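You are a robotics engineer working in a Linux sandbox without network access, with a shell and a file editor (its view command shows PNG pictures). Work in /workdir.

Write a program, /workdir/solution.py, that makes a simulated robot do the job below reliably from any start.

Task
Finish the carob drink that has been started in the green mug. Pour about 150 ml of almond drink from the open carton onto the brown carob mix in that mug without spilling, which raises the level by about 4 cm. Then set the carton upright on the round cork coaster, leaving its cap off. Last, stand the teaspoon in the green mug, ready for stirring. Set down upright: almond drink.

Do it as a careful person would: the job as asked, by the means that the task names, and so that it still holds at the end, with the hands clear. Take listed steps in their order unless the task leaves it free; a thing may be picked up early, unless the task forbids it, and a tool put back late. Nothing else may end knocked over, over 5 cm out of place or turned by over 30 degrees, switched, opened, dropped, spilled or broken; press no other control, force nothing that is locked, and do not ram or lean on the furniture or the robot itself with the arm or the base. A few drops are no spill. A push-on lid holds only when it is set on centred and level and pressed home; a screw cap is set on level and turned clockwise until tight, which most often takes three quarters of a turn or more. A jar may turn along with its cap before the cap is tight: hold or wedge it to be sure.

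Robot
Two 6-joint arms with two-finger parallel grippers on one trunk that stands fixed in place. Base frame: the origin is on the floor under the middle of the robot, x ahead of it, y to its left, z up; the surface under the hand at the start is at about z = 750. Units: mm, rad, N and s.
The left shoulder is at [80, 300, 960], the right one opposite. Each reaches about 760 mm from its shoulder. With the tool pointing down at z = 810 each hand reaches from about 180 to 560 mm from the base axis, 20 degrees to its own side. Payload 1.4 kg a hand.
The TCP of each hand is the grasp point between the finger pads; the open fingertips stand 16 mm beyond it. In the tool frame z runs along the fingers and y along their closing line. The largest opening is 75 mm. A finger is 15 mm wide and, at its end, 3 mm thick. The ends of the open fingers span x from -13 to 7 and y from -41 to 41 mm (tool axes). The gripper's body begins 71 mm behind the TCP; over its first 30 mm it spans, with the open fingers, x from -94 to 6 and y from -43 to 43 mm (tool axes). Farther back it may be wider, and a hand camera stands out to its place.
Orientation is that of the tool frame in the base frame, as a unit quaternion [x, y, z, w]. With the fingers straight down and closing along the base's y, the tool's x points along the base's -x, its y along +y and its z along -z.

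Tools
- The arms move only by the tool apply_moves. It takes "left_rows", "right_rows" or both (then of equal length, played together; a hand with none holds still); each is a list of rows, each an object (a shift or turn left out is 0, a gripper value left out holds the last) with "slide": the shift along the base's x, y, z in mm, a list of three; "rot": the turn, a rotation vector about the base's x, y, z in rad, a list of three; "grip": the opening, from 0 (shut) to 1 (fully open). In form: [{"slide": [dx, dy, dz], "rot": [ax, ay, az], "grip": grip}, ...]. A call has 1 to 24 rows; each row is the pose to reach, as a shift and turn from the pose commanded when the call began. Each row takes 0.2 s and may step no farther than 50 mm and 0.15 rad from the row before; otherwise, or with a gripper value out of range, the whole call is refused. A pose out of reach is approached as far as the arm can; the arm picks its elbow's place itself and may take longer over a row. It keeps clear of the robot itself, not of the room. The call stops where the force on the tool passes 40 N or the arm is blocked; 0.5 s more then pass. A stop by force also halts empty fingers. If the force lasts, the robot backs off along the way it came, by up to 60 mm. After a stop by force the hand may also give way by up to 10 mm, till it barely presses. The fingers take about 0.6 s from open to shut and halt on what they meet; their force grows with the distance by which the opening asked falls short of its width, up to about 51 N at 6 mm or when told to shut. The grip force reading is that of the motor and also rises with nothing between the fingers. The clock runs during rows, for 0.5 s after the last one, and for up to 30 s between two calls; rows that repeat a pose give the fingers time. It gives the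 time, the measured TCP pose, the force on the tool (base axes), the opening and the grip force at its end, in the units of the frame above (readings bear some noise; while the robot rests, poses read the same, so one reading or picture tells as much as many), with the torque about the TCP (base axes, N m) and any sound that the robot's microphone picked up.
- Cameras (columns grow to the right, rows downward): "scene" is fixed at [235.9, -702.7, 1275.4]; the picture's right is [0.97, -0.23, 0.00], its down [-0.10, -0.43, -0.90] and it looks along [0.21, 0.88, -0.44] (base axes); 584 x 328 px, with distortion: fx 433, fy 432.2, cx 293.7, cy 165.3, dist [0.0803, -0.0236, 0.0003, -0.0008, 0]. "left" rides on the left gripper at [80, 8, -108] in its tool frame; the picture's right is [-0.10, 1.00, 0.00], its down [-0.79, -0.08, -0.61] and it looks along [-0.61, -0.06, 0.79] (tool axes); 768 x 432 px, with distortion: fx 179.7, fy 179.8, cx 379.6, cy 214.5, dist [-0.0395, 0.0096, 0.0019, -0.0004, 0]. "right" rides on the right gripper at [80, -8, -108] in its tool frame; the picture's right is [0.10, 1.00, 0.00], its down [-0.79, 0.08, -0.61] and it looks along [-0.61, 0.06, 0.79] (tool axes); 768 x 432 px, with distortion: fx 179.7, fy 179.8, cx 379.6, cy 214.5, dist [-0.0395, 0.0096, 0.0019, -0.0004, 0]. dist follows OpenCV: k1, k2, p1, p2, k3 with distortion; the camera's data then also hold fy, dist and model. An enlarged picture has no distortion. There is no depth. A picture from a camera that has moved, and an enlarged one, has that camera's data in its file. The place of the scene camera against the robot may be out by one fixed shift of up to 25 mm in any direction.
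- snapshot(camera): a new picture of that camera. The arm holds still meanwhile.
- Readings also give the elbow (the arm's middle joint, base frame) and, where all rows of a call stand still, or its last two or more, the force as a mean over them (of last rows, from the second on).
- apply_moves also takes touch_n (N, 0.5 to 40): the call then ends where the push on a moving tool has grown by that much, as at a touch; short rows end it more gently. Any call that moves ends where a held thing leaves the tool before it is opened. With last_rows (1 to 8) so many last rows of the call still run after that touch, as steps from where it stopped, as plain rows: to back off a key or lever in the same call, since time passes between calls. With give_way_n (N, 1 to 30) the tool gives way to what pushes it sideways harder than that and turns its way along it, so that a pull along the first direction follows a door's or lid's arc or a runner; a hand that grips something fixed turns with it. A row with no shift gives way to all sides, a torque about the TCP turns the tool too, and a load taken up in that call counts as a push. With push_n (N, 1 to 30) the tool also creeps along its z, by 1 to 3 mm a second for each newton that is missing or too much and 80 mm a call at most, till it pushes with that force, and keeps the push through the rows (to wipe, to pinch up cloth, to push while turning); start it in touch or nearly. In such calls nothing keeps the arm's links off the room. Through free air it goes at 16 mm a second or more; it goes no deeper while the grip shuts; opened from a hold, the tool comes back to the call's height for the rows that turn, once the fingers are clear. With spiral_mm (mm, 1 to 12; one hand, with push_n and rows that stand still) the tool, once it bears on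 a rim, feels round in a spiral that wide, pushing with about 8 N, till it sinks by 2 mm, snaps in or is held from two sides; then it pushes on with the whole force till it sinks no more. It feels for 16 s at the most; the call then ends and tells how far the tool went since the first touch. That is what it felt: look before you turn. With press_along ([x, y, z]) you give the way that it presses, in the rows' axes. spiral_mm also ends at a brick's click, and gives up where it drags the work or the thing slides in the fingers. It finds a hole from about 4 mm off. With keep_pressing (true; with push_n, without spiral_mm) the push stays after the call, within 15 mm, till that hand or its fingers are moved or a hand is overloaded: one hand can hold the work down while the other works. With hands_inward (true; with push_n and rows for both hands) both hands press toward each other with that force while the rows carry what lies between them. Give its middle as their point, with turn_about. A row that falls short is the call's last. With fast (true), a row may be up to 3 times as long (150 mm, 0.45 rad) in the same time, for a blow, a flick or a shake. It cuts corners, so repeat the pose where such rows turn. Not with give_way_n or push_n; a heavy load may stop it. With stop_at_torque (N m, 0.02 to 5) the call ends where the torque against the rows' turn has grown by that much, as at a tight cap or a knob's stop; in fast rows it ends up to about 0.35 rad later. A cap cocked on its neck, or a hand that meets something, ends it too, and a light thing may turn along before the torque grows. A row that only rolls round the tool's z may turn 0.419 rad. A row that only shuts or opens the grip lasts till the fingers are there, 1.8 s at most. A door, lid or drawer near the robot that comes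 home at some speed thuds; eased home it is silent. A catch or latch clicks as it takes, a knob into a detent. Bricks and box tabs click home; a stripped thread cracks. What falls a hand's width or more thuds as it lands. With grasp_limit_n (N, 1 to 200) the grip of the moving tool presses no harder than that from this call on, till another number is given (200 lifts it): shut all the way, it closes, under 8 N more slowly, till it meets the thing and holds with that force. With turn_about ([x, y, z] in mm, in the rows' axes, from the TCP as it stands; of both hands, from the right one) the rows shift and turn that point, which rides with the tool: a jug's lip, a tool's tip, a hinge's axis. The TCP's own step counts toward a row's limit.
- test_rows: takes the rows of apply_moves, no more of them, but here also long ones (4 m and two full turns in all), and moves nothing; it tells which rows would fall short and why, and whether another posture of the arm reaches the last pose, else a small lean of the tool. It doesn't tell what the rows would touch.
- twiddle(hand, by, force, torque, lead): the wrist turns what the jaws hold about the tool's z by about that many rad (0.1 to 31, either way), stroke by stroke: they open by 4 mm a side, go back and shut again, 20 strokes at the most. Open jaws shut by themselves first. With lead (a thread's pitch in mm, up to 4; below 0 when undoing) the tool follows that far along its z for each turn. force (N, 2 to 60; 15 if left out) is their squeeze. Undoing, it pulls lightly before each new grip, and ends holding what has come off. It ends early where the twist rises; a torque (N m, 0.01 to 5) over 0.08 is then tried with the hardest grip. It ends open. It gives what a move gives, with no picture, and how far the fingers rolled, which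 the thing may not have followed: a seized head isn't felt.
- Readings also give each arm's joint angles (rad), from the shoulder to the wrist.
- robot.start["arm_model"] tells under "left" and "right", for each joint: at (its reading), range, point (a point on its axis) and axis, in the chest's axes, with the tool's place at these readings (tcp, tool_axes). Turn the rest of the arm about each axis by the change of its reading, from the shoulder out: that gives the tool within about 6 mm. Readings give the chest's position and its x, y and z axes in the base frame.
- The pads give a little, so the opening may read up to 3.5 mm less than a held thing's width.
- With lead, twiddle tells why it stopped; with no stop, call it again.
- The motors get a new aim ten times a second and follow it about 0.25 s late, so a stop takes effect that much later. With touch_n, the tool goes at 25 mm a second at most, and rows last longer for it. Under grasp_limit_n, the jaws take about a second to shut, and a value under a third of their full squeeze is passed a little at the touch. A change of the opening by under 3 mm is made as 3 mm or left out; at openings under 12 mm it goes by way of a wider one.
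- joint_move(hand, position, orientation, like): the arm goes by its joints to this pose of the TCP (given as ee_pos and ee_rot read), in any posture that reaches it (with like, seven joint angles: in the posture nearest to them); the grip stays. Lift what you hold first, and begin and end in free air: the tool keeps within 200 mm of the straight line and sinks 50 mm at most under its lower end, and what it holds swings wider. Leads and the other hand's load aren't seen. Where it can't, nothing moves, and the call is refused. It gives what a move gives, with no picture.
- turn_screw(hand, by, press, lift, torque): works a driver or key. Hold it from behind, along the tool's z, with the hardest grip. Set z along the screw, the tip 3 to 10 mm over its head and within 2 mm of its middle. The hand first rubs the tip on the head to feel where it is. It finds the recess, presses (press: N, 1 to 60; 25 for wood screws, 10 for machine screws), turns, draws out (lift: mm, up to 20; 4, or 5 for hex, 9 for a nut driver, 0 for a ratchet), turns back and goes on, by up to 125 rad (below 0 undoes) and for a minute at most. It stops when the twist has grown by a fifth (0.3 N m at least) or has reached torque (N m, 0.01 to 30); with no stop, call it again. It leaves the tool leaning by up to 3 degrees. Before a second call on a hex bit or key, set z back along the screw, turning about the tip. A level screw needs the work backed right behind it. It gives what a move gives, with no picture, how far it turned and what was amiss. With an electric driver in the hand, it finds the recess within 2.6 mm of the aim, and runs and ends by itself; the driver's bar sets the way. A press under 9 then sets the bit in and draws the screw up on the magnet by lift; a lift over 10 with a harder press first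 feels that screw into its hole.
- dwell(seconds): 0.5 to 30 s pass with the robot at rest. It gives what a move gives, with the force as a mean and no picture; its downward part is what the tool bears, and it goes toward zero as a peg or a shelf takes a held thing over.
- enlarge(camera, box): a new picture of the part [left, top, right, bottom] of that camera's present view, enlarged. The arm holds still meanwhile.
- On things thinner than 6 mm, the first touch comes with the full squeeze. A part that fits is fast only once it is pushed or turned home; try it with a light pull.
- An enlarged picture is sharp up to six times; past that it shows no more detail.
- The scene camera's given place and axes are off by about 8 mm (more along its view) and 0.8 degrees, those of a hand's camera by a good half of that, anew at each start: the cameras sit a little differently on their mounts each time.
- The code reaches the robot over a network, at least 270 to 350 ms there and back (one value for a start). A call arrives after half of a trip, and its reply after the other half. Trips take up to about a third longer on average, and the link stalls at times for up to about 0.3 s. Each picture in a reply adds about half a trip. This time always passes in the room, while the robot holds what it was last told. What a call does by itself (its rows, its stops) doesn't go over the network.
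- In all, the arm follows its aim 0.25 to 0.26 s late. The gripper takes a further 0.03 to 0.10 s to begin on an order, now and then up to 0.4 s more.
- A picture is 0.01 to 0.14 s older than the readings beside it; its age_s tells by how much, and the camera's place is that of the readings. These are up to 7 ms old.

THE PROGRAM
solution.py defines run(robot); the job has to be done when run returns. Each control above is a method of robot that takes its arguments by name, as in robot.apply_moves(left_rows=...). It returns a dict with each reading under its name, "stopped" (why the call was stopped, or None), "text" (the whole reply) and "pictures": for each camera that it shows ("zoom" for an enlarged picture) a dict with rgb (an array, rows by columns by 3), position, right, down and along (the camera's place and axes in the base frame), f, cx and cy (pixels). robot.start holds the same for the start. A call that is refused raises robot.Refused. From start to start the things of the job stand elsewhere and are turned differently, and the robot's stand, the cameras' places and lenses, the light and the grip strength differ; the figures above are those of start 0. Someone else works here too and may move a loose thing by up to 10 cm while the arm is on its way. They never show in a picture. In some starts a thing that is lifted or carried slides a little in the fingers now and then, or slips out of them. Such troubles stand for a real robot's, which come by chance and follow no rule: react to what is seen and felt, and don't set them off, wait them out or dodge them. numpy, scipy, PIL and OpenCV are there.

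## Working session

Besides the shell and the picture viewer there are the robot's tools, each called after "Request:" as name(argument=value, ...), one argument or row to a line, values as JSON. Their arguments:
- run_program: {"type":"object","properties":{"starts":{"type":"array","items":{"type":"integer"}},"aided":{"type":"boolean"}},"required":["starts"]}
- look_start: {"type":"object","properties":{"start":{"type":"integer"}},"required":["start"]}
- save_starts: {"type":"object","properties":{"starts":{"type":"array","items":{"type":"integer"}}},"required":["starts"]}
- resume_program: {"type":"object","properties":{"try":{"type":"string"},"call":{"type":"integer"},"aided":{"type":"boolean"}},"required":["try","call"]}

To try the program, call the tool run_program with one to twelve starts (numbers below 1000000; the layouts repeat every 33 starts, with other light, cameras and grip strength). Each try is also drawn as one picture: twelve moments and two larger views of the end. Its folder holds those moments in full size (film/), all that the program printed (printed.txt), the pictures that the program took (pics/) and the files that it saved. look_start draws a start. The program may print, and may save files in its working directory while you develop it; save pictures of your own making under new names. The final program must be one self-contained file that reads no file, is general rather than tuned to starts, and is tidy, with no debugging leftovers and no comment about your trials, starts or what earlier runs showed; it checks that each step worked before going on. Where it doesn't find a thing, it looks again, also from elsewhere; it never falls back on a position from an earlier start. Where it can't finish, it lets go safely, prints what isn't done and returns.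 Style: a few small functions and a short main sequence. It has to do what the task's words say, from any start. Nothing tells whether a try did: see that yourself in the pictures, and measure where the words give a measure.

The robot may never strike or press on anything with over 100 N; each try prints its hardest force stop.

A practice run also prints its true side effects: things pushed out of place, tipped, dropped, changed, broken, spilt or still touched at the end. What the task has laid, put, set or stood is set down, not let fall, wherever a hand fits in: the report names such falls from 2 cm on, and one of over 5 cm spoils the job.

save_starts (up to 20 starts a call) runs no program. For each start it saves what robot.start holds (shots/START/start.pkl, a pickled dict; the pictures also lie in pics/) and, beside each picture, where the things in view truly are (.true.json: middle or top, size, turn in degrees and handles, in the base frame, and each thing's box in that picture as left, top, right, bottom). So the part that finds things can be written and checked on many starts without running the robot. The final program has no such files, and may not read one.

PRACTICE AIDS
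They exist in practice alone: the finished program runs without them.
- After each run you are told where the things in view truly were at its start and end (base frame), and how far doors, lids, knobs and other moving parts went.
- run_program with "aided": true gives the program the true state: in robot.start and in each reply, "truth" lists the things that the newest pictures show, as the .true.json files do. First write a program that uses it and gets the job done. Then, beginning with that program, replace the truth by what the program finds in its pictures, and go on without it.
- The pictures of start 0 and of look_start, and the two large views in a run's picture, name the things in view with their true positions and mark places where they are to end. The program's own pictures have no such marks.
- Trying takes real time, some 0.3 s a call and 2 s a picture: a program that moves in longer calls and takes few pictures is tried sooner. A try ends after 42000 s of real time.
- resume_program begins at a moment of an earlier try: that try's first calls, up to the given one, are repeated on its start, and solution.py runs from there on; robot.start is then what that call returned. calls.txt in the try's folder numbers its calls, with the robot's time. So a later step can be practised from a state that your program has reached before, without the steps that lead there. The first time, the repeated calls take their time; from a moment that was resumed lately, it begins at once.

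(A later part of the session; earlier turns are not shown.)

```bash
cd /workdir; cat src/a_base.py src/b_arm.py
```

```text
"""Pours almond drink into the green mug, sets the carton on the coaster and stands the teaspoon in the mug.

Poses are 4x4 matrices in the base frame, lengths are in mm and angles in rad.
"""
import itertools

import cv2
import numpy as np
from scipy.ndimage import map_coordinates
from scipy.optimize import least_squares
from scipy.spatial.transform import Rotation

DEG = np.pi / 180
UP = np.array([0.0, 0.0, 1.0])

# Sizes of the things
TABLE = 750.0
MUG_TOP, MUG_OUTER, MUG_INNER = TABLE + 95, 39.0, 34.5
MUG_REACH = 79.0  # of the handle from the mug's axis
MUG_HANDLE = np.array([[58, 86], [66, 80], [72, 70], [74, 59], [71, 46], [63, 35]], float)  # radius and height along it
COASTER_TOP, COASTER_RADIUS = TABLE + 6, 50.0
CARTON = np.array([90.0, 61.0, 191.0])
SPOUT_TOP, SPOUT_RADIUS = 203.0, 11.0
CARTON_MIDDLE = np.array([0.0, 0.0, 80.0])
USUAL_WEIGHT, HEAVIEST = 8.7, 10.5  # N of the carton
SPOON_TIP, SPOON_NECK = np.array([70.0, 0.0, 12.0]), 26.0  # from the spoon's middle
# Balls (x, y, z, radius) that cover the carton, which the left hand takes, and the spoon, which the right hand takes
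HELD_BALLS = {"left": np.array([[x, 0, z, 42.0] for x in (-18, 18) for z in (25, 72, 120, 168)]),
              "right": np.array([[x, 0, 7, 12.0] for x in range(-60, 61, 24)])}

# The job
RISE = 40.0  # of the level in the mug
SHORTFALL = 4.0  # of the level that is not worth topping up
FLOW = 0.42  # mm/s that the level rises under a stream 1 mm wide; it goes with the square of the width
FULL_FLOW = 6.5  # mm/s under a full stream
THIN_STREAM = 2.0  # the width that is counted for a stream which has broken up into drops
LOOK_TIME, STEP_TIME, AFTERFLOW = 0.6, 1.4, 0.8  # s for a picture, for a change of tilt and until a stream has stopped
YIELD = 7.5 / DEG  # how far the level rises for a further tilt of the carton
CARTON_SQUEEZE, SPOON_SQUEEZE = 24, 200  # N
STANDING_GRIP = -41.0  # from the spoon's middle
RELAYING_GRIPS = (-20.0, -56.0, 8.0, 48.0)  # likewise, the surest first; the others serve where there is little room
CARRY_HEIGHT = 35.0
POUR_PITCHES = np.array([18, 22, 26, 30]) * DEG
POUR_SIDE = 72 * DEG  # the carton tips this far to the right of where the fingers point
DRY_TILT, LAST_TILT = 46 * DEG, 97 * DEG

# The arms
SIDE = {"left": 1, "right": -1}
UPPER_ARM, FOREARM, ELBOW_OFFSET, WRIST_LINK = 264.0, 252.2, 0.2402, 74.0
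WRIST_TO_TCP = np.array([44.0, 0.0, 166.3])
JOINT_MIN = np.array([-2.5, -1.536, 0.035, -1.536, -1.536, -2.059])
JOINT_MAX = np.array([2.5, 2.059, 3.054, 1.536, 1.536, 2.059])
STRAIGHTEST = 0.56  # elbow angle; with a straighter arm the readings cannot be trusted
SOFTNESS = 1e-3 / np.array([80, 90, 65, 11, 10, 10])  # rad for each N mm
FRICTION = np.array([0, 0.36, 0.36, 0.16, 0.16, 0.16])  # share of a load that a joint's friction bears or adds
MOST_DROOP = 0.23  # rad that the tool may hang below its command; half as much again counts as a blocked arm
FINGERTIPS = np.array([[7.0, -39.5, 16.0], [7.0, 39.5, 16.0]])
OPENING, SPOON_OPENING = 75.0, 46.0
# Balls (x, y, z, radius) in the tool frame that cover the wrist with the camera, and a shut jaw down to its fingertip
WRIST_BALLS = np.array([[-44, 0, -135, 35], [-44, 0, -100, 38], [30, 0, -108, 15], [55, 4, -108, 12], [80, 8, -108, 20]])
JAW_BALLS = np.array([[-72, 0, -68, 28], [-44, 0, -62, 28], [-14, 0, -62, 28], [-20, 0, -25, 20], [-3, 0, 5, 12]])
# Spread of what the readings leave out: joint offsets, shift of the arm, shift and turn of the camera on its mount
ERROR_SPREAD = np.r_[np.array([0.9, 0.9, 0.9, 3, 3, 3]) * DEG, [2.5] * 3, [3.0, 3.0, 5.0], [0.35 * DEG] * 3]
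# Postures high above the table: out of the way, and looking at the work area with the wrist turned various ways
PARKED = {"left": [0.4, -0.08, 1.18, 1.4, 0, 0], "right": [-0.2, -0.08, 1.18, 1.4, 0, 0]}
LOOKOUTS = {"left": [[-0.15, -0.08, 1.18, 1.4, -0.2, 0.3], [0.7, -0.1, 0.95, 1.4, 1.1, -1.4],
                     [-0.28, -0.3, 1.3, 1.1, 0.24, -1.5], [-0.6, -0.19, 1.15, 1.3, -0.82, 0.96]],
            "right": [[0.41, 0.06, 1.07, 1.4, -0.2, 0.3], [0.93, -0.08, 0.95, 1.35, 0.76, -0.83],
                      [0.47, -0.15, 1.0, 1.3, -0.27, 1.6], [0.0, 0.1, 0.95, 1.2, -0.85, 1.5]]}


class Trouble(Exception):
    """A step cannot be finished."""


# ---------------------------------------------------------------- geometry

def turn(axis, angle):
    """Rotation matrix about x, y or z."""
    i = "xyz".index(axis)
    j, k = (i + 1) % 3, (i + 2) % 3
    R = np.eye(3)
    R[j, j] = R[k, k] = np.cos(angle)
    R[k, j] = np.sin(angle)
    R[j, k] = -R[k, j]
    return R


def pose(position=(0, 0, 0), rotation=np.eye(3)):
    T = np.eye(4)
    T[:3, :3], T[:3, 3] = rotation, position
    return T


def place(T, points):
    """Points given in the frame T, in the frame that T is given in."""
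    return np.asarray(points, float) @ T[:3, :3].T + T[:3, 3]


def standing(x, y, yaw=0.0, z=TABLE):
    return pose([x, y, z], turn("z", yaw))


def spot_of(T):
    return np.r_[T[:2, 3], np.arctan2(T[1, 0], T[0, 0])]


def above(T, height):
    return pose(height * UP) @ T


def pointing(heading, pitch, roll=0.0):
    """Tool orientation with the fingers along a heading and pitched down; at roll 0 the camera is underneath."""
    return turn("z", heading) @ turn("y", np.pi / 2 + pitch) @ turn("z", roll)


def rotvec(R):
    return Rotation.from_matrix(R).as_rotvec()


def matrix(vector):
    return Rotation.from_rotvec(vector).as_matrix()


def unit(vectors):
    return vectors / np.linalg.norm(vectors, axis=-1, keepdims=True)


def ring(angles):
    return np.stack([np.cos(angles), np.sin(angles), np.zeros_like(angles)], axis=-1)


def lattice(*axes):
    return np.array(list(itertools.product(*axes)), float)


def around(spot, reach, top=TABLE):
    """The corners of a box on the table round a spot."""
    return lattice(spot[0] + np.array([-reach, reach]), spot[1] + np.array([-reach, reach]), [TABLE, top])


def bearing(start, end):
    return np.arctan2(end[1] - start[1], end[0] - start[0])


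def apart(a, b):
    return np.hypot(a[0] - b[0], a[1] - b[1])


def wrap(angle, period=2 * np.pi):
    return (angle + period / 2) % period - period / 2


def between(A, B, step=40.0, angle=0.12):
    """Poses on the straight way from A to B, without A."""
    shift, spin = B[:3, 3] - A[:3, 3], rotvec(B[:3, :3] @ A[:3, :3].T)
    n = int(max(np.linalg.norm(shift) / step, np.linalg.norm(spin) / angle)) + 1
    return [pose(A[:3, 3] + shift * i / n, matrix(spin * i / n) @ A[:3, :3]) for i in range(1, n + 1)]


def chain(side, q):
    """Shoulder, elbow and the two wrist points at the joint angles q, and the TCP's pose."""
    yaw = turn("z", q[0])
    wrist = yaw @ turn("y", q[1] + q[2] + q[3])
    links = [[60, 300 * side, 960] + 20 * yaw[:, 0], UPPER_ARM * yaw @ turn("y", q[1])[:, 2],
             FOREARM * yaw @ turn("y", q[1] + q[2] - ELBOW_OFFSET)[:, 2], WRIST_LINK * wrist[:, 2]]
    points, R = np.cumsum(links, axis=0), wrist @ turn("x", q[4]) @ turn("z", q[5])
    return points, pose(points[3] + R @ WRIST_TO_TCP, R)


def forward(side, q):
    return chain(side, q)[1]


def body(side, q, opening):
    """Balls (x, y, z, radius) that cover the arm and its hand; the last four are the fingers."""
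    points, T = chain(side, q)
    links = np.vstack([np.linspace(A, B, 6) for A, B in zip(points, points[1:])])
    jaws = JAW_BALLS[:, None] + np.outer([-1, 1], [0, opening / 2 - 1.5, 0, 0])
    hand = np.vstack([WRIST_BALLS, *jaws])
    return np.vstack([np.c_[links, np.full(len(links), 45.0)], np.c_[place(T, hand[:, :3]), hand[:, 3]]])


def gap(balls, others):
    """The least distance between two sets of balls."""
    return (np.linalg.norm(balls[:, None, :3] - others[:, :3], axis=2) - balls[:, 3:] - others[:, 3]).min()


def inverse(side, T):
    """Joint angles for a TCP pose, or None if it is too far away."""
    x, y, z = T[:3, 3] - T[:3, :3] @ WRIST_TO_TCP - [60, 300 * side, 960]
    yaw = np.arctan2(y, x)
    M = turn("z", -yaw) @ T[:3, :3]
    pitch = np.arctan2(M[0, 2], M[2, 2]) % (2 * np.pi)
    out, up = np.hypot(x, y) - 20 - WRIST_LINK * np.sin(pitch), z - WRIST_LINK * np.cos(pitch)
    cosine = (out ** 2 + up ** 2 - UPPER_ARM ** 2 - FOREARM ** 2) / (2 * UPPER_ARM * FOREARM)
    if abs(cosine) > 1:
        return None
    bend = np.arccos(cosine)
    shoulder = np.arctan2(out, up) - np.arctan2(FOREARM * np.sin(bend), UPPER_ARM + FOREARM * cosine)
    elbow = bend + ELBOW_OFFSET
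    swing, roll = -np.arcsin(np.clip(M[1, 2], -1, 1)), np.arctan2(M[1, 0], M[1, 1])
    return np.array([yaw, shoulder, elbow, pitch - shoulder - elbow, swing, roll])


# ---------------------------------------------------------------- arms

class Arm:
    """One arm with its camera. It takes and gives true poses: the readings corrected by the errors in `error`."""

    def __init__(self, robot, name):
        self.robot, self.name, self.side = robot, name, SIDE[name]
        self.shoulder = np.array([60.0, 300.0 * self.side])
        self.readings = dict(robot.start)
        self.error = np.zeros(len(ERROR_SPREAD))
        self.home = self.joints()
        self.lens = robot.start["pictures"][name]
        self.mount = np.linalg.inv(self.read_pose()) @ picture_pose(self.lens)
        self.white = self.tips = None
        self.opening = OPENING
        self.hold = None  # the TCP's pose in the frame of the thing that it holds
        self.taken_at = None
        self.load, self.load_point = 0.0, np.zeros(3)

    def read(self, key):
        return np.array(self.readings[f"{self.name}_{key}"], float)

    def read_pose(self):
        return pose(self.read("ee_pos"), Rotation.from_quat(self.read("ee_rot")).as_matrix())

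    def joints(self):
        j, mirror = self.read("joint angles"), -self.side
        return np.array([mirror * j[0], j[1], j[3], j[4], mirror * (j[5] - np.pi / 2), mirror * j[6]])

    def shift(self, error):
        """Shift of the whole arm; the joint offsets are taken to leave the TCP in place at the home posture."""
        return error[6:9] + forward(self.side, self.home)[:3, 3] - forward(self.side, self.home + error[:6])[:3, 3]

    def pose(self, q=None, error=None):
        error = self.error if error is None else error
        return pose(self.shift(error)) @ forward(self.side, (self.joints() if q is None else q) + error[:6])

    def held_pose(self):
        return self.pose() @ np.linalg.inv(self.hold)

    def true_mount(self, error=None):
        error = self.error if error is None else error
        return self.mount @ pose(error[9:12], matrix(error[12:15]))

    def body(self, q=None):
        q = self.joints() if q is None else q
        return body(self.side, q + self.error[:6], self.opening) + np.r_[self.shift(self.error), 0]

    def bulk(self, q=None):
        """Balls that cover the arm together with what it holds."""
        if self.hold is None:
            return self.body(q)
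        balls = HELD_BALLS[self.name]
        return np.vstack([self.body(q), np.c_[place(self.pose(q) @ np.linalg.inv(self.hold), balls[:, :3]), balls[:, 3]]])

    def solve(self, T):
        """The joint readings at which the tool truly is at T, or None."""
        q = inverse(self.side, pose(-self.shift(self.error)) @ T)
        return None if q is None else q - self.error[:6]

    def margin(self, T, load=0.0):
        """How far the joints stay from their limits at T under a load; below zero where T is out of reach."""
        q = self.solve(T)
        if q is None:
            return -1.0
        both = np.array([q, self.aim(q, load)])
        return min((both - JOINT_MIN).min(), (JOINT_MAX - both).min(), both[:, 2].min() - STRAIGHTEST)

    def levers(self, q):
        """How fast each joint raises the load."""
        heights = [place(forward(self.side, q + nudge), self.load_point)[2] for nudge in np.eye(7, 6) * 1e-4]
        return (np.array(heights[:6]) - heights[6]) / 1e-4

    def aim(self, q, load, motion=0.0):
        """The posture to ask for so that the soft joints hold q under a load (N), or lift the load to it by a motion."""
        if not load:
            return q
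        levers = self.levers(q)
        lifting = np.clip(motion * np.sign(levers) / 0.002, 0, 1)
        return q + load * SOFTNESS * levers * (1 + FRICTION * (2 * lifting - 1))

    def droop(self, T, load):
        """The angle by which the tool hangs away from its command when it bears a load at T."""
        q = self.solve(T)
        return 0.0 if q is None else np.linalg.norm(rotvec(forward(self.side, self.aim(q, load))[:3, :3] @ T[:3, :3].T))

    def send(self, rows, **options):
        reply = self.robot.apply_moves(**{f"{self.name}_rows": rows}, **options)
        self.readings.update(reply)
        stopped = reply["stopped"] or ""
        if "now the measured one" in stopped:
            self.load = 0.0
        # The opening only tells of the carton: a spoon that has rolled flat in the fingers reads as next to nothing
        emptied = self.name == "left" and self.read("grip_width") < CARTON[1] / 2
        if self.hold is not None and (emptied or "left the tool" in stopped):
            self.hold, self.load = None, 0.0
            raise Trouble(f"the {self.name} hand lost what it held")
        if stopped:
            raise Trouble(f"the {self.name} arm was stopped: {stopped}")

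    def rows(self, way, loads):
        """The rows of a call that leads along a way of postures, of which the first is the present one.

        Under a load they wait for the arm and then ease off onto the joints' friction, which leaves the least droop.
        """
        aims = [self.aim(q, load, q - before) for before, q, load in zip(way[:1] + way, way, loads)]
        rest = self.aim(way[-1], loads[-1])
        aims = [forward(self.side, q) for q in aims + ([aims[-1], rest, rest] if loads[-1] else [rest])]
        return [{"slide": (T - aims[0])[:3, 3].tolist(), "rot": rotvec(T[:3, :3] @ aims[0][:3, :3].T).tolist()}
                for A, B in zip(aims, aims[1:]) for T in between(A, B, 49, 0.148)]

    def play(self, postures, loads=()):
        """Runs through joint postures, a row for each; the last ones may have new loads."""
        way, first = [self.joints(), *postures], 0
        loads = [self.load] * (len(way) - len(loads)) + list(loads)
        while first < len(postures):
            last = min(first + 23, len(postures))
            while len(rows := self.rows(way[first:last + 1], loads[first:last + 1])) > 24:
                last -= 1
            first, self.load = last, loads[last]
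            try:
                self.send(rows)
            except Trouble:
                self.weigh(way[last], loads[last])
                raise
        self.weigh(way[-1], loads[-1])

    def weigh(self, q, expected):
        """Corrects an expected load by how far the arm has come to rest below the posture q."""
        if expected and self.hold is not None:
            levers = self.levers(q)
            extra = levers @ (q - self.joints()) / (levers @ (self.aim(q, 1.0) - q))
            self.load = np.clip(self.load + extra, 0.1, 1.3 * HEAVIEST)

    def line(self, *path, step=35.0, angle=0.11):
        """The postures on straight lines through the poses of a path."""
        path = (self.pose(),) + path
        postures = [self.solve(T) for A, B in zip(path, path[1:]) for T in between(A, B, step, angle)]
        if any(q is None for q in postures):
            raise Trouble(f"a pose is out of the {self.name} arm's reach")
        return postures

    def move(self, *path, **pace):
        self.play(self.line(*path, **pace))

    def swing(self, *route):
        """Moves by the joints through the postures of a route."""
        postures = [self.joints()]
        for q in route:
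            poses = [forward(self.side, p) for p in np.linspace(postures[-1], q, 21)]
            rows = max(len(between(A, B, 2.0, 0.006)) for A, B in zip(poses, poses[1:]))
            postures += list(np.linspace(postures[-1], q, rows + 1)[1:])
        self.play(postures[1:])

    def open(self, width=OPENING):
        self.hold, self.load, self.opening = None, 0.0, width
        self.send([{"grip": width / OPENING}])

    def shut(self, frame, narrowest, widest, squeeze):
        """Shuts the fingers on a thing that rests at frame; tells by their opening whether they hold it."""
        self.send([{"grip": 0.0}], grasp_limit_n=squeeze)
        if not narrowest < self.read("grip_width") < widest:
            return False
        self.hold = square(np.linalg.inv(frame) @ self.pose())
        self.taken_at = standing(*spot_of(self.held_pose()), frame[2, 3])
        return True

    def look(self, points=None, box=None):
        """An enlarged picture of the part of the camera's view that holds these points, taken once the arm is still."""
        size = np.array(self.lens["rgb"].shape[1::-1])
        if box is None:
            pixels = project(self.pose() @ self.true_mount(), self.lens, points)
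            low, high = np.clip(pixels.min(0) - 10, 0, size - 40), np.clip(pixels.max(0) + 10, 40, size)
            box = [*low, *high]
        for _ in range(3):
            picture = self.robot.enlarge(camera=self.name, box=[int(edge) for edge in box])["pictures"]["zoom"]
            if np.linalg.norm(picture["position"] - (self.read_pose() @ self.mount)[:3, 3]) < 2.2:
                break
            self.readings.update(self.robot.dwell(seconds=0.5))
        return View(self, picture, box)


def square(hold):
    """A hold as the fingers leave it once shut: the thing's y axis lies along their closing line, through the TCP."""
    squaring, _ = Rotation.align_vectors([0, 1, 0], hold[:3, 1] * np.sign(hold[1, 1]))
    return pose(hold[:3, 3] * [1, 0, 1], squaring.as_matrix() @ hold[:3, :3])
```

```bash
cd /workdir; cat src/c_see.py
```

```text
# ---------------------------------------------------------------- seeing

CLIPPED = np.log(256)  # the light from which on a picture only shows white


def picture_pose(picture):
    axes = np.c_[picture["right"], picture["down"], picture["along"]]
    return pose(picture["position"], Rotation.from_matrix(axes).as_matrix())


def project(camera, lens, points):
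    """Pixels of points as a pinhole camera sees them; those behind it land far outside the picture."""
    local = (np.asarray(points, float) - camera[:3, 3]) @ camera[:3, :3]
    return local[..., :2] / np.maximum(local[..., 2:], 1.0) * lens["f"] + [lens["cx"], lens["cy"]]


def ramp(values, low, high):
    return np.clip((values - low) / (high - low), 0, 1).astype(np.float32)


class View:
    """A picture of a hand camera, split into the colour channels by which the things are told apart."""

    def __init__(self, arm, picture, box=None):
        self.arm, self.lens, self.box, self.q = arm, picture, box, arm.joints()
        logs = np.log(cv2.GaussianBlur(picture["rgb"].astype(np.float32), (0, 0), 0.7) + 6)
        light = logs.mean(2)
        if arm.white is None:
            grey = (np.ptp(logs, axis=2) < 0.3) & (logs.max(2) < CLIPPED)
            arm.white = np.median((logs - light[..., None])[grey & (light >= np.median(light[grey]))], axis=0)
        red, green, blue = np.moveaxis(np.minimum(logs - arm.white, CLIPPED - arm.white.max()), 2, 0)
        warm, greenness = red - blue, green - np.maximum(red, blue)
        yellowish = ramp(green - blue - 0.8 * (red - green), -0.1, 0.02) * ramp(greenness, 0.1, 0.03)
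        cork = ramp(cv2.dilate(cv2.blur(warm, (5, 5)), np.ones((7, 7))), 0.5, 0.62)
        self.grain = max(picture["f"] / 300, 1.0)
        contrast = cv2.morphologyEx(light, cv2.MORPH_GRADIENT, np.ones((int(2 * self.grain) + 1,) * 2))
        self.channels = {"light": light, "pink": red + blue - 2 * green, "green": ramp(greenness, 0, 0.3),
                         "busy": ramp(contrast, 0.05, 0.17),
                         "cork": ramp(warm, 0.1, 0.6) * yellowish,
                         "beige": ramp(warm, 0.03, 0.3) * yellowish * (1 - cork)}

    def camera(self, error=None):
        return self.arm.pose(self.q, error) @ self.arm.true_mount(error)

    def pixels(self, points):
        return project(self.camera(), self.lens, points)

    def sample(self, channel, pixels):
        """Values of a channel at pixels, NaN outside the picture."""
        return map_coordinates(self.channels[channel], [pixels[..., 1], pixels[..., 0]], order=1, cval=np.nan)

    def from_above(self, channel, z, centre, reach, cell):
        """A channel laid out on the level plane at height z, round a centre; also the steps of that grid."""
        steps = np.arange(-(reach // cell), reach // cell + 1) * cell
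        x, y = np.meshgrid(centre[0] + steps, centre[1] + steps, indexing="ij")
        return self.sample(channel, self.pixels(np.dstack([x, y, np.full(x.shape, z)]))), steps


def mug_shape(u, v):
    """The opening from above, with the green wall showing on the +u side. Gives masks: colour, no colour."""
    r = np.hypot(u, v)
    return (r > 40) & (r < 51) & (u > 28), (r < 33) | ((r > 44) & (r < 54) & (u < 0))


def coaster_shape(u, v):
    r = np.hypot(u, v)
    return r < 46, (r > 55) & (r < 66)


def carton_shape(u, v):
    outside = np.maximum(abs(u) - CARTON[0] / 2, abs(v) - CARTON[1] / 2)
    return (outside < -2) & (np.hypot(u, v) > 20), ((outside > 3) & (outside < 13)) | (np.hypot(u, v) < 10)


def spoon_shape(u, v):
    """The bowl lies on the +u side. The room beyond the two ends counts most, as an edge would run on there."""
    handle = np.maximum(abs(v) - np.interp(u, [-70, 26], [5, 2]), abs(u + 20) - 50)
    outside = np.minimum(handle, 14.5 * (np.hypot((u - 48) / 22, v / 14.5) - 1))
    return outside < 0.8, (outside > 7) * (outside < 20) * np.where(abs(v) < 10, 7, 1)


def matches(layout, steps, shape, angles, strictness=1.0):
    """The places where a shape fits into a layout from above, the best first: score, offset from the centre and angle."""
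    cell = steps[1] - steps[0]
    span = np.arange(-(90 // cell), 90 // cell + 1) * cell
    x, y = np.meshgrid(span, span, indexing="ij")
    layout, scores = np.nan_to_num(layout).astype(np.float32), []
    for angle in angles:
        on, off = shape(x * np.cos(angle) + y * np.sin(angle), y * np.cos(angle) - x * np.sin(angle))
        scores.append(cv2.filter2D(layout, -1, (on / on.sum() - strictness * off / off.sum()).astype(np.float32),
                                   borderType=cv2.BORDER_REPLICATE))
    score = np.max(scores, axis=0)
    for _ in range(5):
        i, j = np.unravel_index(score.argmax(), score.shape)
        yield score[i, j], steps[[i, j]], angles[np.argmax([each[i, j] for each in scores])]
        score[np.hypot(steps[:, None] - steps[i], steps - steps[j]) < 35] = 0


def mug_outline(eye):
    """Edges seen from `eye`, in the thing's own frame: points, their way along the edge and way into the colour."""
    out, towards = ring(np.arange(0, 360, 7.5) * DEG), unit(eye * [1, 1, 0])
    near, heights = out[out @ towards > 0.4], np.linspace(10, 85, 9)
    edges = [(near * 37.9 + 95 * UP, np.cross(UP, near), near), (near * 36.1 + 2 * UP, np.cross(UP, near), -near)]
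    cosine = (36.0 + 0.035 * eye[2]) / np.hypot(eye[0], eye[1])
    for side in (-1, 1) if cosine < 0.6 else ():
        normal = turn("z", side * np.arccos(cosine)) @ towards
        edges.append((np.outer(36.0 + 0.035 * heights, normal) + np.outer(heights, UP), UP, -normal))
    return edges


def coaster_outline(eye):
    out = ring(np.arange(0, 360, 9) * DEG)
    heights = np.where(out @ eye > COASTER_RADIUS, 2.5, 5.6)
    return [(out * 48.4 + np.outer(heights, UP), np.cross(UP, out), -out)]


def carton_outline(eye):
    """The beige parts: the top, the foot of the broad faces and the flap folded down on the narrow faces."""
    edges, spread = [], np.linspace(-0.85, 0.85, 12)
    for normal in ring(np.arange(4) * np.pi / 2):
        along = np.cross(UP, normal)
        edge = normal * [45.3, 29.0, 0] + np.outer(spread, along * CARTON / 2)
        facing, narrow = (eye - edge[0]) @ normal, abs(normal[0]) > 0.5
        if eye[2] > CARTON[2] + 8 and not (facing > 0 and narrow):
            edges.append((edge + CARTON[2] * UP, along, -normal))
        if facing > 25 and not narrow:
            edges.append((edge + UP, along, UP))
        if facing > 25 and narrow:
            edges += [(normal * 46 + 162.5 * UP + np.outer(np.linspace(4, 24, 8), slope), slope, UP)
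                      for slope in (UP + along, UP - along)]
            if eye[2] < CARTON[2]:
                edges.append((edge + CARTON[2] * UP, along, -UP))
    return edges


# For each thing: colour channel, height of its top, shape from above, angles to try and outline
THINGS = {
    "mug": ("green", MUG_TOP, mug_shape, np.arange(0, 360, 20) * DEG, mug_outline),
    "coaster": ("cork", COASTER_TOP, coaster_shape, [0.0], coaster_outline),
    "carton": ("beige", TABLE + CARTON[2], carton_shape, np.arange(0, 180, 7.5) * DEG, carton_outline),
}
# How firmly a fit holds x, y and yaw to their first guess; round things have no yaw to fit
HOLD = {"mug": [0.02, 0.02, 1000], "coaster": [0.02, 0.02, 1000], "carton": [0.02, 0.02, 1]}


def trace(view, name, T, reach):
    """Finds the edges of a thing that is near the pose T: rows of own point, pixel and edge normal; and their share."""
    channel, outline = THINGS[name][0], THINGS[name][4]
    edges = outline(place(np.linalg.inv(T), view.camera()[:3, 3]))
    points, along, inward = (np.vstack([np.broadcast_to(edge[i], edge[0].shape) for edge in edges]) for i in range(3))
    pixels = view.pixels(place(T, points))
    normals = unit(view.pixels(place(T, points + along)) - pixels)[:, ::-1] * [-1, 1]
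    normals *= np.sign(np.sum((view.pixels(place(T, points + inward)) - pixels) * normals, axis=1))[:, None]
    offsets = np.arange(-reach - 1.5, reach + 1.6, 0.25) * view.grain
    profiles = view.sample(channel, pixels[:, None] + normals[:, None] * offsets[:, None])
    rises = np.nan_to_num(profiles[:, 12:] - profiles[:, :-12])
    peaks, index = rises.argmax(1), np.arange(rises.shape[1])
    good = ~np.isnan(profiles).any(1) & (rises.max(1) > 0.35) & (peaks > 1) & (peaks < index[-2])
    weights = np.clip(rises - 0.6 * rises.max(1, keepdims=True), 0, None) * (abs(index - peaks[:, None]) < 8) + 1e-9
    found = pixels + normals * (weights @ offsets[6:-6] / weights.sum(1))[:, None]
    return np.c_[points, found, normals][good], good.mean()


def misfit(view, camera, edges, T):
    """How far the traced edges lie from those of a thing at the pose T, in units of the tracing noise."""
    gaps = project(camera, view.lens, place(T, edges[:, :3])) - edges[:, 3:5]
    return np.sum(gaps * edges[:, 5:7], axis=1) / view.grain


def refine(view, name, guess, frame=standing, hold=None, share=0.4, reach=8):
    """Fits the three numbers of a thing's frame to its edges; gives them and the edges, or None if too few fit."""
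    values, camera, hold = guess, view.camera(), HOLD[name] if hold is None else hold
    for width in (reach, 5, 4):
        edges, found = trace(view, name, frame(*values), width)
        if found < 0.7 * share:
            return None
        values = least_squares(lambda x: np.r_[misfit(view, camera, edges, frame(*x)), (x - guess) * hold],
                               values, loss="soft_l1", x_scale=[1, 1, 0.02]).x
    fitting = abs(misfit(view, camera, edges, frame(*values))) < 3
    return (values, edges) if found * fitting.mean() >= share else None


def spot_thing(view, name, centre=(500, 100), reach=450):
    """Looks for the mug, coaster or carton in one view; gives its spot (x, y, yaw) and traced edges, or None.

    Other things share the colours of carton and coaster: the worse a place matches, the more edges have to show there.
    """
    channel, top, shape, angles, _ = THINGS[name]
    for score, offset, angle in matches(*view.from_above(channel, top, centre, reach, 3), shape, angles):
        guess = np.r_[centre[:2] + offset, angle if name == "carton" else 0.0]
        found = score > 0.5 and refine(view, name, guess, share=0.5 if name == "mug" else 0.46 / score)
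        if found:
            return found
    return None


def carton_nearby(view, frame):
    """The carton's frame as seen from close by; None if it does not stand about where the given frame has it."""
    def quality(T):
        edges, found = trace(view, "carton", T, 4)
        return found * np.mean(1 / (1 + misfit(view, view.camera(), edges, T) ** 2))

    fits = [refine(view, "carton", guess, lambda *shift: frame @ pose(shift), [0.2, 0.1, 0.2], share=0.28, reach=16)
            for guess in lattice([0], [0, -5, 5, -10, 10], [0, -5, 5])]
    found = max((frame @ pose(fit[0]) for fit in fits if fit and len(fit[1]) >= 12), key=quality, default=None)
    return found if found is not None and np.linalg.norm(found - frame) < 18 else None


def spot_spoon(view, centre, reach):
    """Looks for the spoon lying on the table, coarsely and then finely; gives its spot (x, y, yaw), or None."""
    angles = np.arange(0, 360, 5) * DEG
    for cell, span in ((2.5, reach + 90), (1.0, 100)):
        layout, steps = view.from_above("busy", TABLE + 7, centre, span, cell)
        disc = cv2.getStructuringElement(cv2.MORPH_ELLIPSE, (int(12 / cell) + 1,) * 2)
        solid = cv2.morphologyEx(np.nan_to_num(layout), cv2.MORPH_CLOSE, disc)
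        score, offset, angle = next(matches(solid, steps, spoon_shape, angles, strictness=2.2))
        centre, angles = centre[:2] + offset, angle + np.arange(-4, 5) * DEG
    return np.r_[centre, angle] if score > 0.58 else None


def bare_table(view, spoon):
    """Gives a function that tells for points near the spoon how far the table round them is bare, but for the spoon."""
    layout, steps = view.from_above("busy", TABLE, spoon, 250, 2)
    u, v, _ = np.moveaxis(lattice(steps, steps, [0]).reshape(*layout.shape, 3) @ turn("z", spoon[2]), 2, 0)
    bare = (cv2.blur(np.nan_to_num(layout, nan=1), (3, 3)) < 0.55) | ((abs(u) < 86) & (abs(v) < 30))
    room = 2 * cv2.distanceTransform(bare.astype(np.uint8), cv2.DIST_L2, 3)
    return lambda points: map_coordinates(room, (points[:, :2] - spoon[:2] - steps[0]).T / 2, order=0)


def handle_offset(view, mug):
    """From the mug's axis to the middle of its handle; zero if that does not show beside the mug's body."""
    out, foot = ring(np.arange(0, 360, 5) * DEG), np.r_[mug[:2], TABLE]
    loops, eye = out[:, None] * MUG_HANDLE[:, :1] + MUG_HANDLE[:, 1:] * UP, view.camera()[:3, 3] - foot
    sights = np.array([loops + (eye - loops) * (z - loops[..., 2:]) / (eye[2] - loops[..., 2:]) for z in range(0, 100, 19)])
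    beside = np.linalg.norm(sights[..., :2], axis=-1).min(0) > MUG_OUTER + 4
    green = np.mean(beside * (view.sample("green", view.pixels(foot + loops)) > 0.4), axis=1)
    return 55 * unit(out[green == green.max()].mean(0)[:2]) if green.max() >= 0.5 else np.zeros(2)


def drink_level(view, mug, lowest, highest):
    """Height of the drink over the table, read where it meets the far wall of the mug; None if that is unclear.

    The drink is pinker than the wall, unless it is not mixed yet; a fine dark line runs along its edge.
    """
    eye, heights = view.camera()[:3, 3], np.arange(lowest - 3, highest + 4, 0.5)
    out = ring(bearing(eye, mug) + np.linspace(-45, 45, 41) * DEG)
    points = np.r_[mug[:2], TABLE] + (33.2 + 0.035 * heights)[:, None, None] * out + heights[:, None, None] * UP
    at_rim = points + (eye - points) * (MUG_TOP - points[..., 2:]) / (eye[2] - points[..., 2:])
    visible = np.linalg.norm(at_rim[..., :2] - mug[:2], axis=2) < MUG_INNER - 1.5

    def along_wall(channel, pattern):
        values = np.where(visible, view.sample(channel, view.pixels(points)), np.nan)
        fits = np.ma.masked_invalid(np.lib.stride_tricks.sliding_window_view(values, 14, axis=0) @ pattern)
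        return np.where(fits.count(1) >= 10, np.ma.median(fits, axis=1).filled(0), 0)

    strength = (along_wall("pink", np.repeat([1, 0, -1], [6, 2, 6]) / 6)
                + along_wall("light", np.repeat([1, 0, -2, 0, 1, 0], [3, 2, 3, 2, 3, 1]) / 15))
    if strength.max() < 0.02:
        return None
    weights = np.clip(strength - 0.7 * strength.max(), 0, None) * (abs(np.arange(len(strength)) - strength.argmax()) < 8)
    return weights @ (heights[:len(strength)] + 3.25) / weights.sum()


def stream_width(view, mug):
    """The width of the stream, a bright bar across the mug's mouth; 0 if there is none, or only drops.

    Where the picture is clipped at white, the stream is brighter than it reads.
    """
    mouth = standing(mug[0], mug[1], bearing(mug, view.camera()[:2, 3]), MUG_TOP)
    points = place(mouth, lattice(np.arange(-15, 15, 0.5), np.arange(-26, 26, 0.25), [0])).reshape(60, -1, 3)
    light = np.exp(view.sample("light", view.pixels(points)))
    excess = light / cv2.morphologyEx(light, cv2.MORPH_OPEN, np.ones((1, 77))) - 1
    profile = np.percentile(cv2.dilate(excess * np.where(np.log(light) > CLIPPED, 6, 1), np.ones((1, 21))), 25, axis=0)
    if not profile.max() > 0.42:
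        return 0.0
    near = excess[:, abs(np.arange(len(profile)) - profile.argmax()) < 30]
    return 0.25 * np.median(np.sum(near > near.max(1, keepdims=True) / 2, axis=1))


def matching_pixels(*views):
    """Rows of two pixels, one in each view, that show the same detail."""
    details = (view.channels["light"] - cv2.blur(view.channels["light"], (41, 41)) for view in views)
    sift = cv2.SIFT_create(contrastThreshold=0.02)
    (old, olds), (new, news) = (sift.detectAndCompute(np.uint8(255 * ramp(d, -0.85, 0.85)), None) for d in details)
    pairs = cv2.BFMatcher().knnMatch(olds, news, 2) if min(len(old), len(new)) > 1 else []
    return np.reshape([old[a.queryIdx].pt + new[a.trainIdx].pt for a, b in pairs if a.distance < 0.75 * b.distance], (-1, 4))


def slid_hold(first, view, hold):
    """The hold on the carton by the print on its near face, given the hold at a first view; None if too little matches.

    The carton can slide down and pivot between the pads; it also rocks sideways a little, which is fitted but not kept.
    """
    def after(down, pivot, rock=0.0):
        return pose([0, rock, down]) @ hold @ pose(rotation=turn("y", pivot * DEG))

    mount, pixels = view.arm.true_mount(), matching_pixels(first, view)
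    camera, lens = hold @ mount, first.lens
    rays = np.c_[pixels[:, :2] - [lens["cx"], lens["cy"]], np.full(len(pixels), lens["f"])] @ camera[:3, :3].T
    points = camera[:3, 3] - rays / rays[:, :1] * (camera[0, 3] + CARTON[0] / 2)
    on_face = abs(points[:, 1]) < 26
    if on_face.sum() < 12:
        return None
    fit = least_squares(lambda slide: (project(after(*slide) @ mount, view.lens, points) - pixels[:, 2:])[on_face].ravel(),
                        np.zeros(3), loss="cauchy", f_scale=2)
    return after(*fit.x[:2]) if np.sum(abs(fit.fun).reshape(-1, 2).max(1) < 3) >= 12 else None


def newcomer(empty, view, mug):
    """The points of the largest thin thing that has come into view over the mug, taken as upright over its middle."""
    before, near = empty.channels["light"], np.ones((5, 5))
    shade = cv2.medianBlur(np.uint8(255 * ramp(view.channels["light"] - before, -1, 1)), 31) / np.float32(127.5) - 1
    after = view.channels["light"] - shade
    view.channels["change"] = np.maximum(after - cv2.dilate(before, near), cv2.erode(before, near) - after)
    aside, height = np.meshgrid(np.arange(-70, 71), np.arange(-30, 71))
    across = ring(bearing(mug, view.camera()[:2, 3]) + np.pi / 2)
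    points = np.r_[mug[:2], MUG_TOP] + aside[..., None] * across + height[..., None] * UP
    changed = view.sample("change", view.pixels(points)) > 0.07
    labels = cv2.connectedComponents(cv2.dilate(np.uint8(changed), near))[1]
    return points[changed & (labels == np.bincount(labels[changed], minlength=1).argmax())]


def handle_on_rim(sightings):
    """Whether a spoon's handle leans on the mug's rim: a thin, busy line at the same place in all sightings of the mug."""
    way, skew, lean = lattice(np.arange(0, 360, 4), np.arange(-45, 46, 15), np.arange(10, 46, 5)).T * DEG
    axes = (ring(way + skew) * np.sin(lean)[:, None] + np.outer(np.cos(lean), UP))[:, None]
    scores = []
    for mug, view in sightings:
        lines = np.r_[mug[:2], MUG_TOP] + (MUG_INNER - 2) * ring(way)[:, None] + axes * np.arange(-8, 37, 4)[:, None]
        across = unit(np.cross(axes, lines - view.camera()[:3, 3]))
        busy = view.sample("busy", view.pixels(lines[:, :, None] + across[:, :, None] * np.arange(-12, 13)[:, None]))
        edges = np.minimum(busy[..., 7:12].max(2), busy[..., 13:18].max(2))
        scores.append(np.nan_to_num(edges - np.minimum(busy[..., :5].mean(2), busy[..., -5:].mean(2))).mean(1))
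    return len(scores) > 1 and np.min(scores, axis=0).max() > 0.5


def find_fingertips(views):
    """Pixels of the open fingertips, from pictures of them against different backgrounds; None if unclear."""
    light = np.max([view.channels["light"] - np.percentile(view.channels["light"], 80) for view in views], axis=0)
    dark = cv2.morphologyEx((light < -0.5).astype(np.uint8), cv2.MORPH_OPEN, np.ones((3, 3), np.uint8))
    count, labels, stats, _ = cv2.connectedComponentsWithStats(dark)
    rooted = [i for i in range(1, count) if i in labels[-1]]
    tips = []
    for i in sorted(rooted, key=lambda i: stats[i, cv2.CC_STAT_AREA])[-2:]:
        top = stats[i, cv2.CC_STAT_TOP]
        tips.append([np.nonzero(labels[top:top + 4] == i)[1].mean(), top])
    expected = project(views[0].arm.mount, views[0].lens, FINGERTIPS)
    if len(tips) != 2 or abs(np.array(sorted(tips)) - expected).max() > 75:
        return None
    return views[0].lens, np.array(sorted(tips))


def gather(views, slack):
    """The places where things were seen to stand, as (name, spot), and the sightings, as (view, place's index, edges).

    A thing that is seen farther than slack from where it was seen before counts as standing in a new place.
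    """
    stands, sightings = [], []
    for view, name in itertools.product(views, THINGS):
        found = spot_thing(view, name)
        if found is None:
            continue
        spot, edges = found
        same = [i for i, (other, known) in enumerate(stands)
                if other == name and apart(spot, known) < slack and abs(wrap(spot[2] - known[2], np.pi)) < slack / 100]
        if not same:
            same, stands = [len(stands)], stands + [(name, spot)]
        edges[:, :2] *= np.sign(np.cos(spot[2] - stands[same[0]][1][2]))
        sightings.append((view, same[0], edges))
    return stands, sightings


def adjust(arms, stands, sightings, tolerance):
    """Fits the arms' errors and the spots together to all traced edges; sets the errors and gives the spots."""
    size, first = len(ERROR_SPREAD), np.array([spot for _, spot in stands])
    hold, views = np.array([HOLD[name] for name, _ in stands]), {view for view, _, _ in sightings}

    def unpack(x):
        return dict(zip(arms, x[:2 * size].reshape(2, -1) * ERROR_SPREAD)), x[2 * size:].reshape(-1, 3)

    def residuals(x):
        errors, spots = unpack(x)
        cameras, frames = {view: view.camera(errors[view.arm]) for view in views}, [standing(*spot) for spot in spots]
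        gaps = np.concatenate([misfit(view, cameras[view], edges, frames[i]) for view, i, edges in sightings]) / tolerance
        tips = [(project(arm.true_mount(errors[arm]), arm.tips[0], FINGERTIPS) - arm.tips[1]).ravel() / 2
                for arm in arms if arm.tips]
        return np.concatenate([0.6 * gaps / (1 + gaps ** 2) ** 0.25, x[:2 * size], ((spots - first) * hold).ravel(), *tips])

    start = np.r_[np.concatenate([arm.error / ERROR_SPREAD for arm in arms]), first.ravel()]
    errors, spots = unpack(least_squares(residuals, start, x_scale="jac", ftol=1e-5, max_nfev=40).x)
    for arm in arms:
        arm.error = errors[arm]
    return spots


def calibrate(arms, views):
    """Works out the arms' errors, going through the views anew as the fit gets better; gives the things' spots."""
    for slack, tolerance in ((120, 3.0), (15, 1.0), (8, 1.0)):
        stands, sightings = gather(views, slack)
        if any(sum(view.arm is arm for view, _, _ in sightings) < 4 for arm in arms):
            raise Trouble("too little of the things is in sight")
        spots = adjust(arms, stands, sightings, tolerance)
    support = np.bincount([i for _, i, _ in sightings], [len(edges) for _, _, edges in sightings])
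    return {stands[i][0]: spots[i] for i in np.argsort(support)}
```

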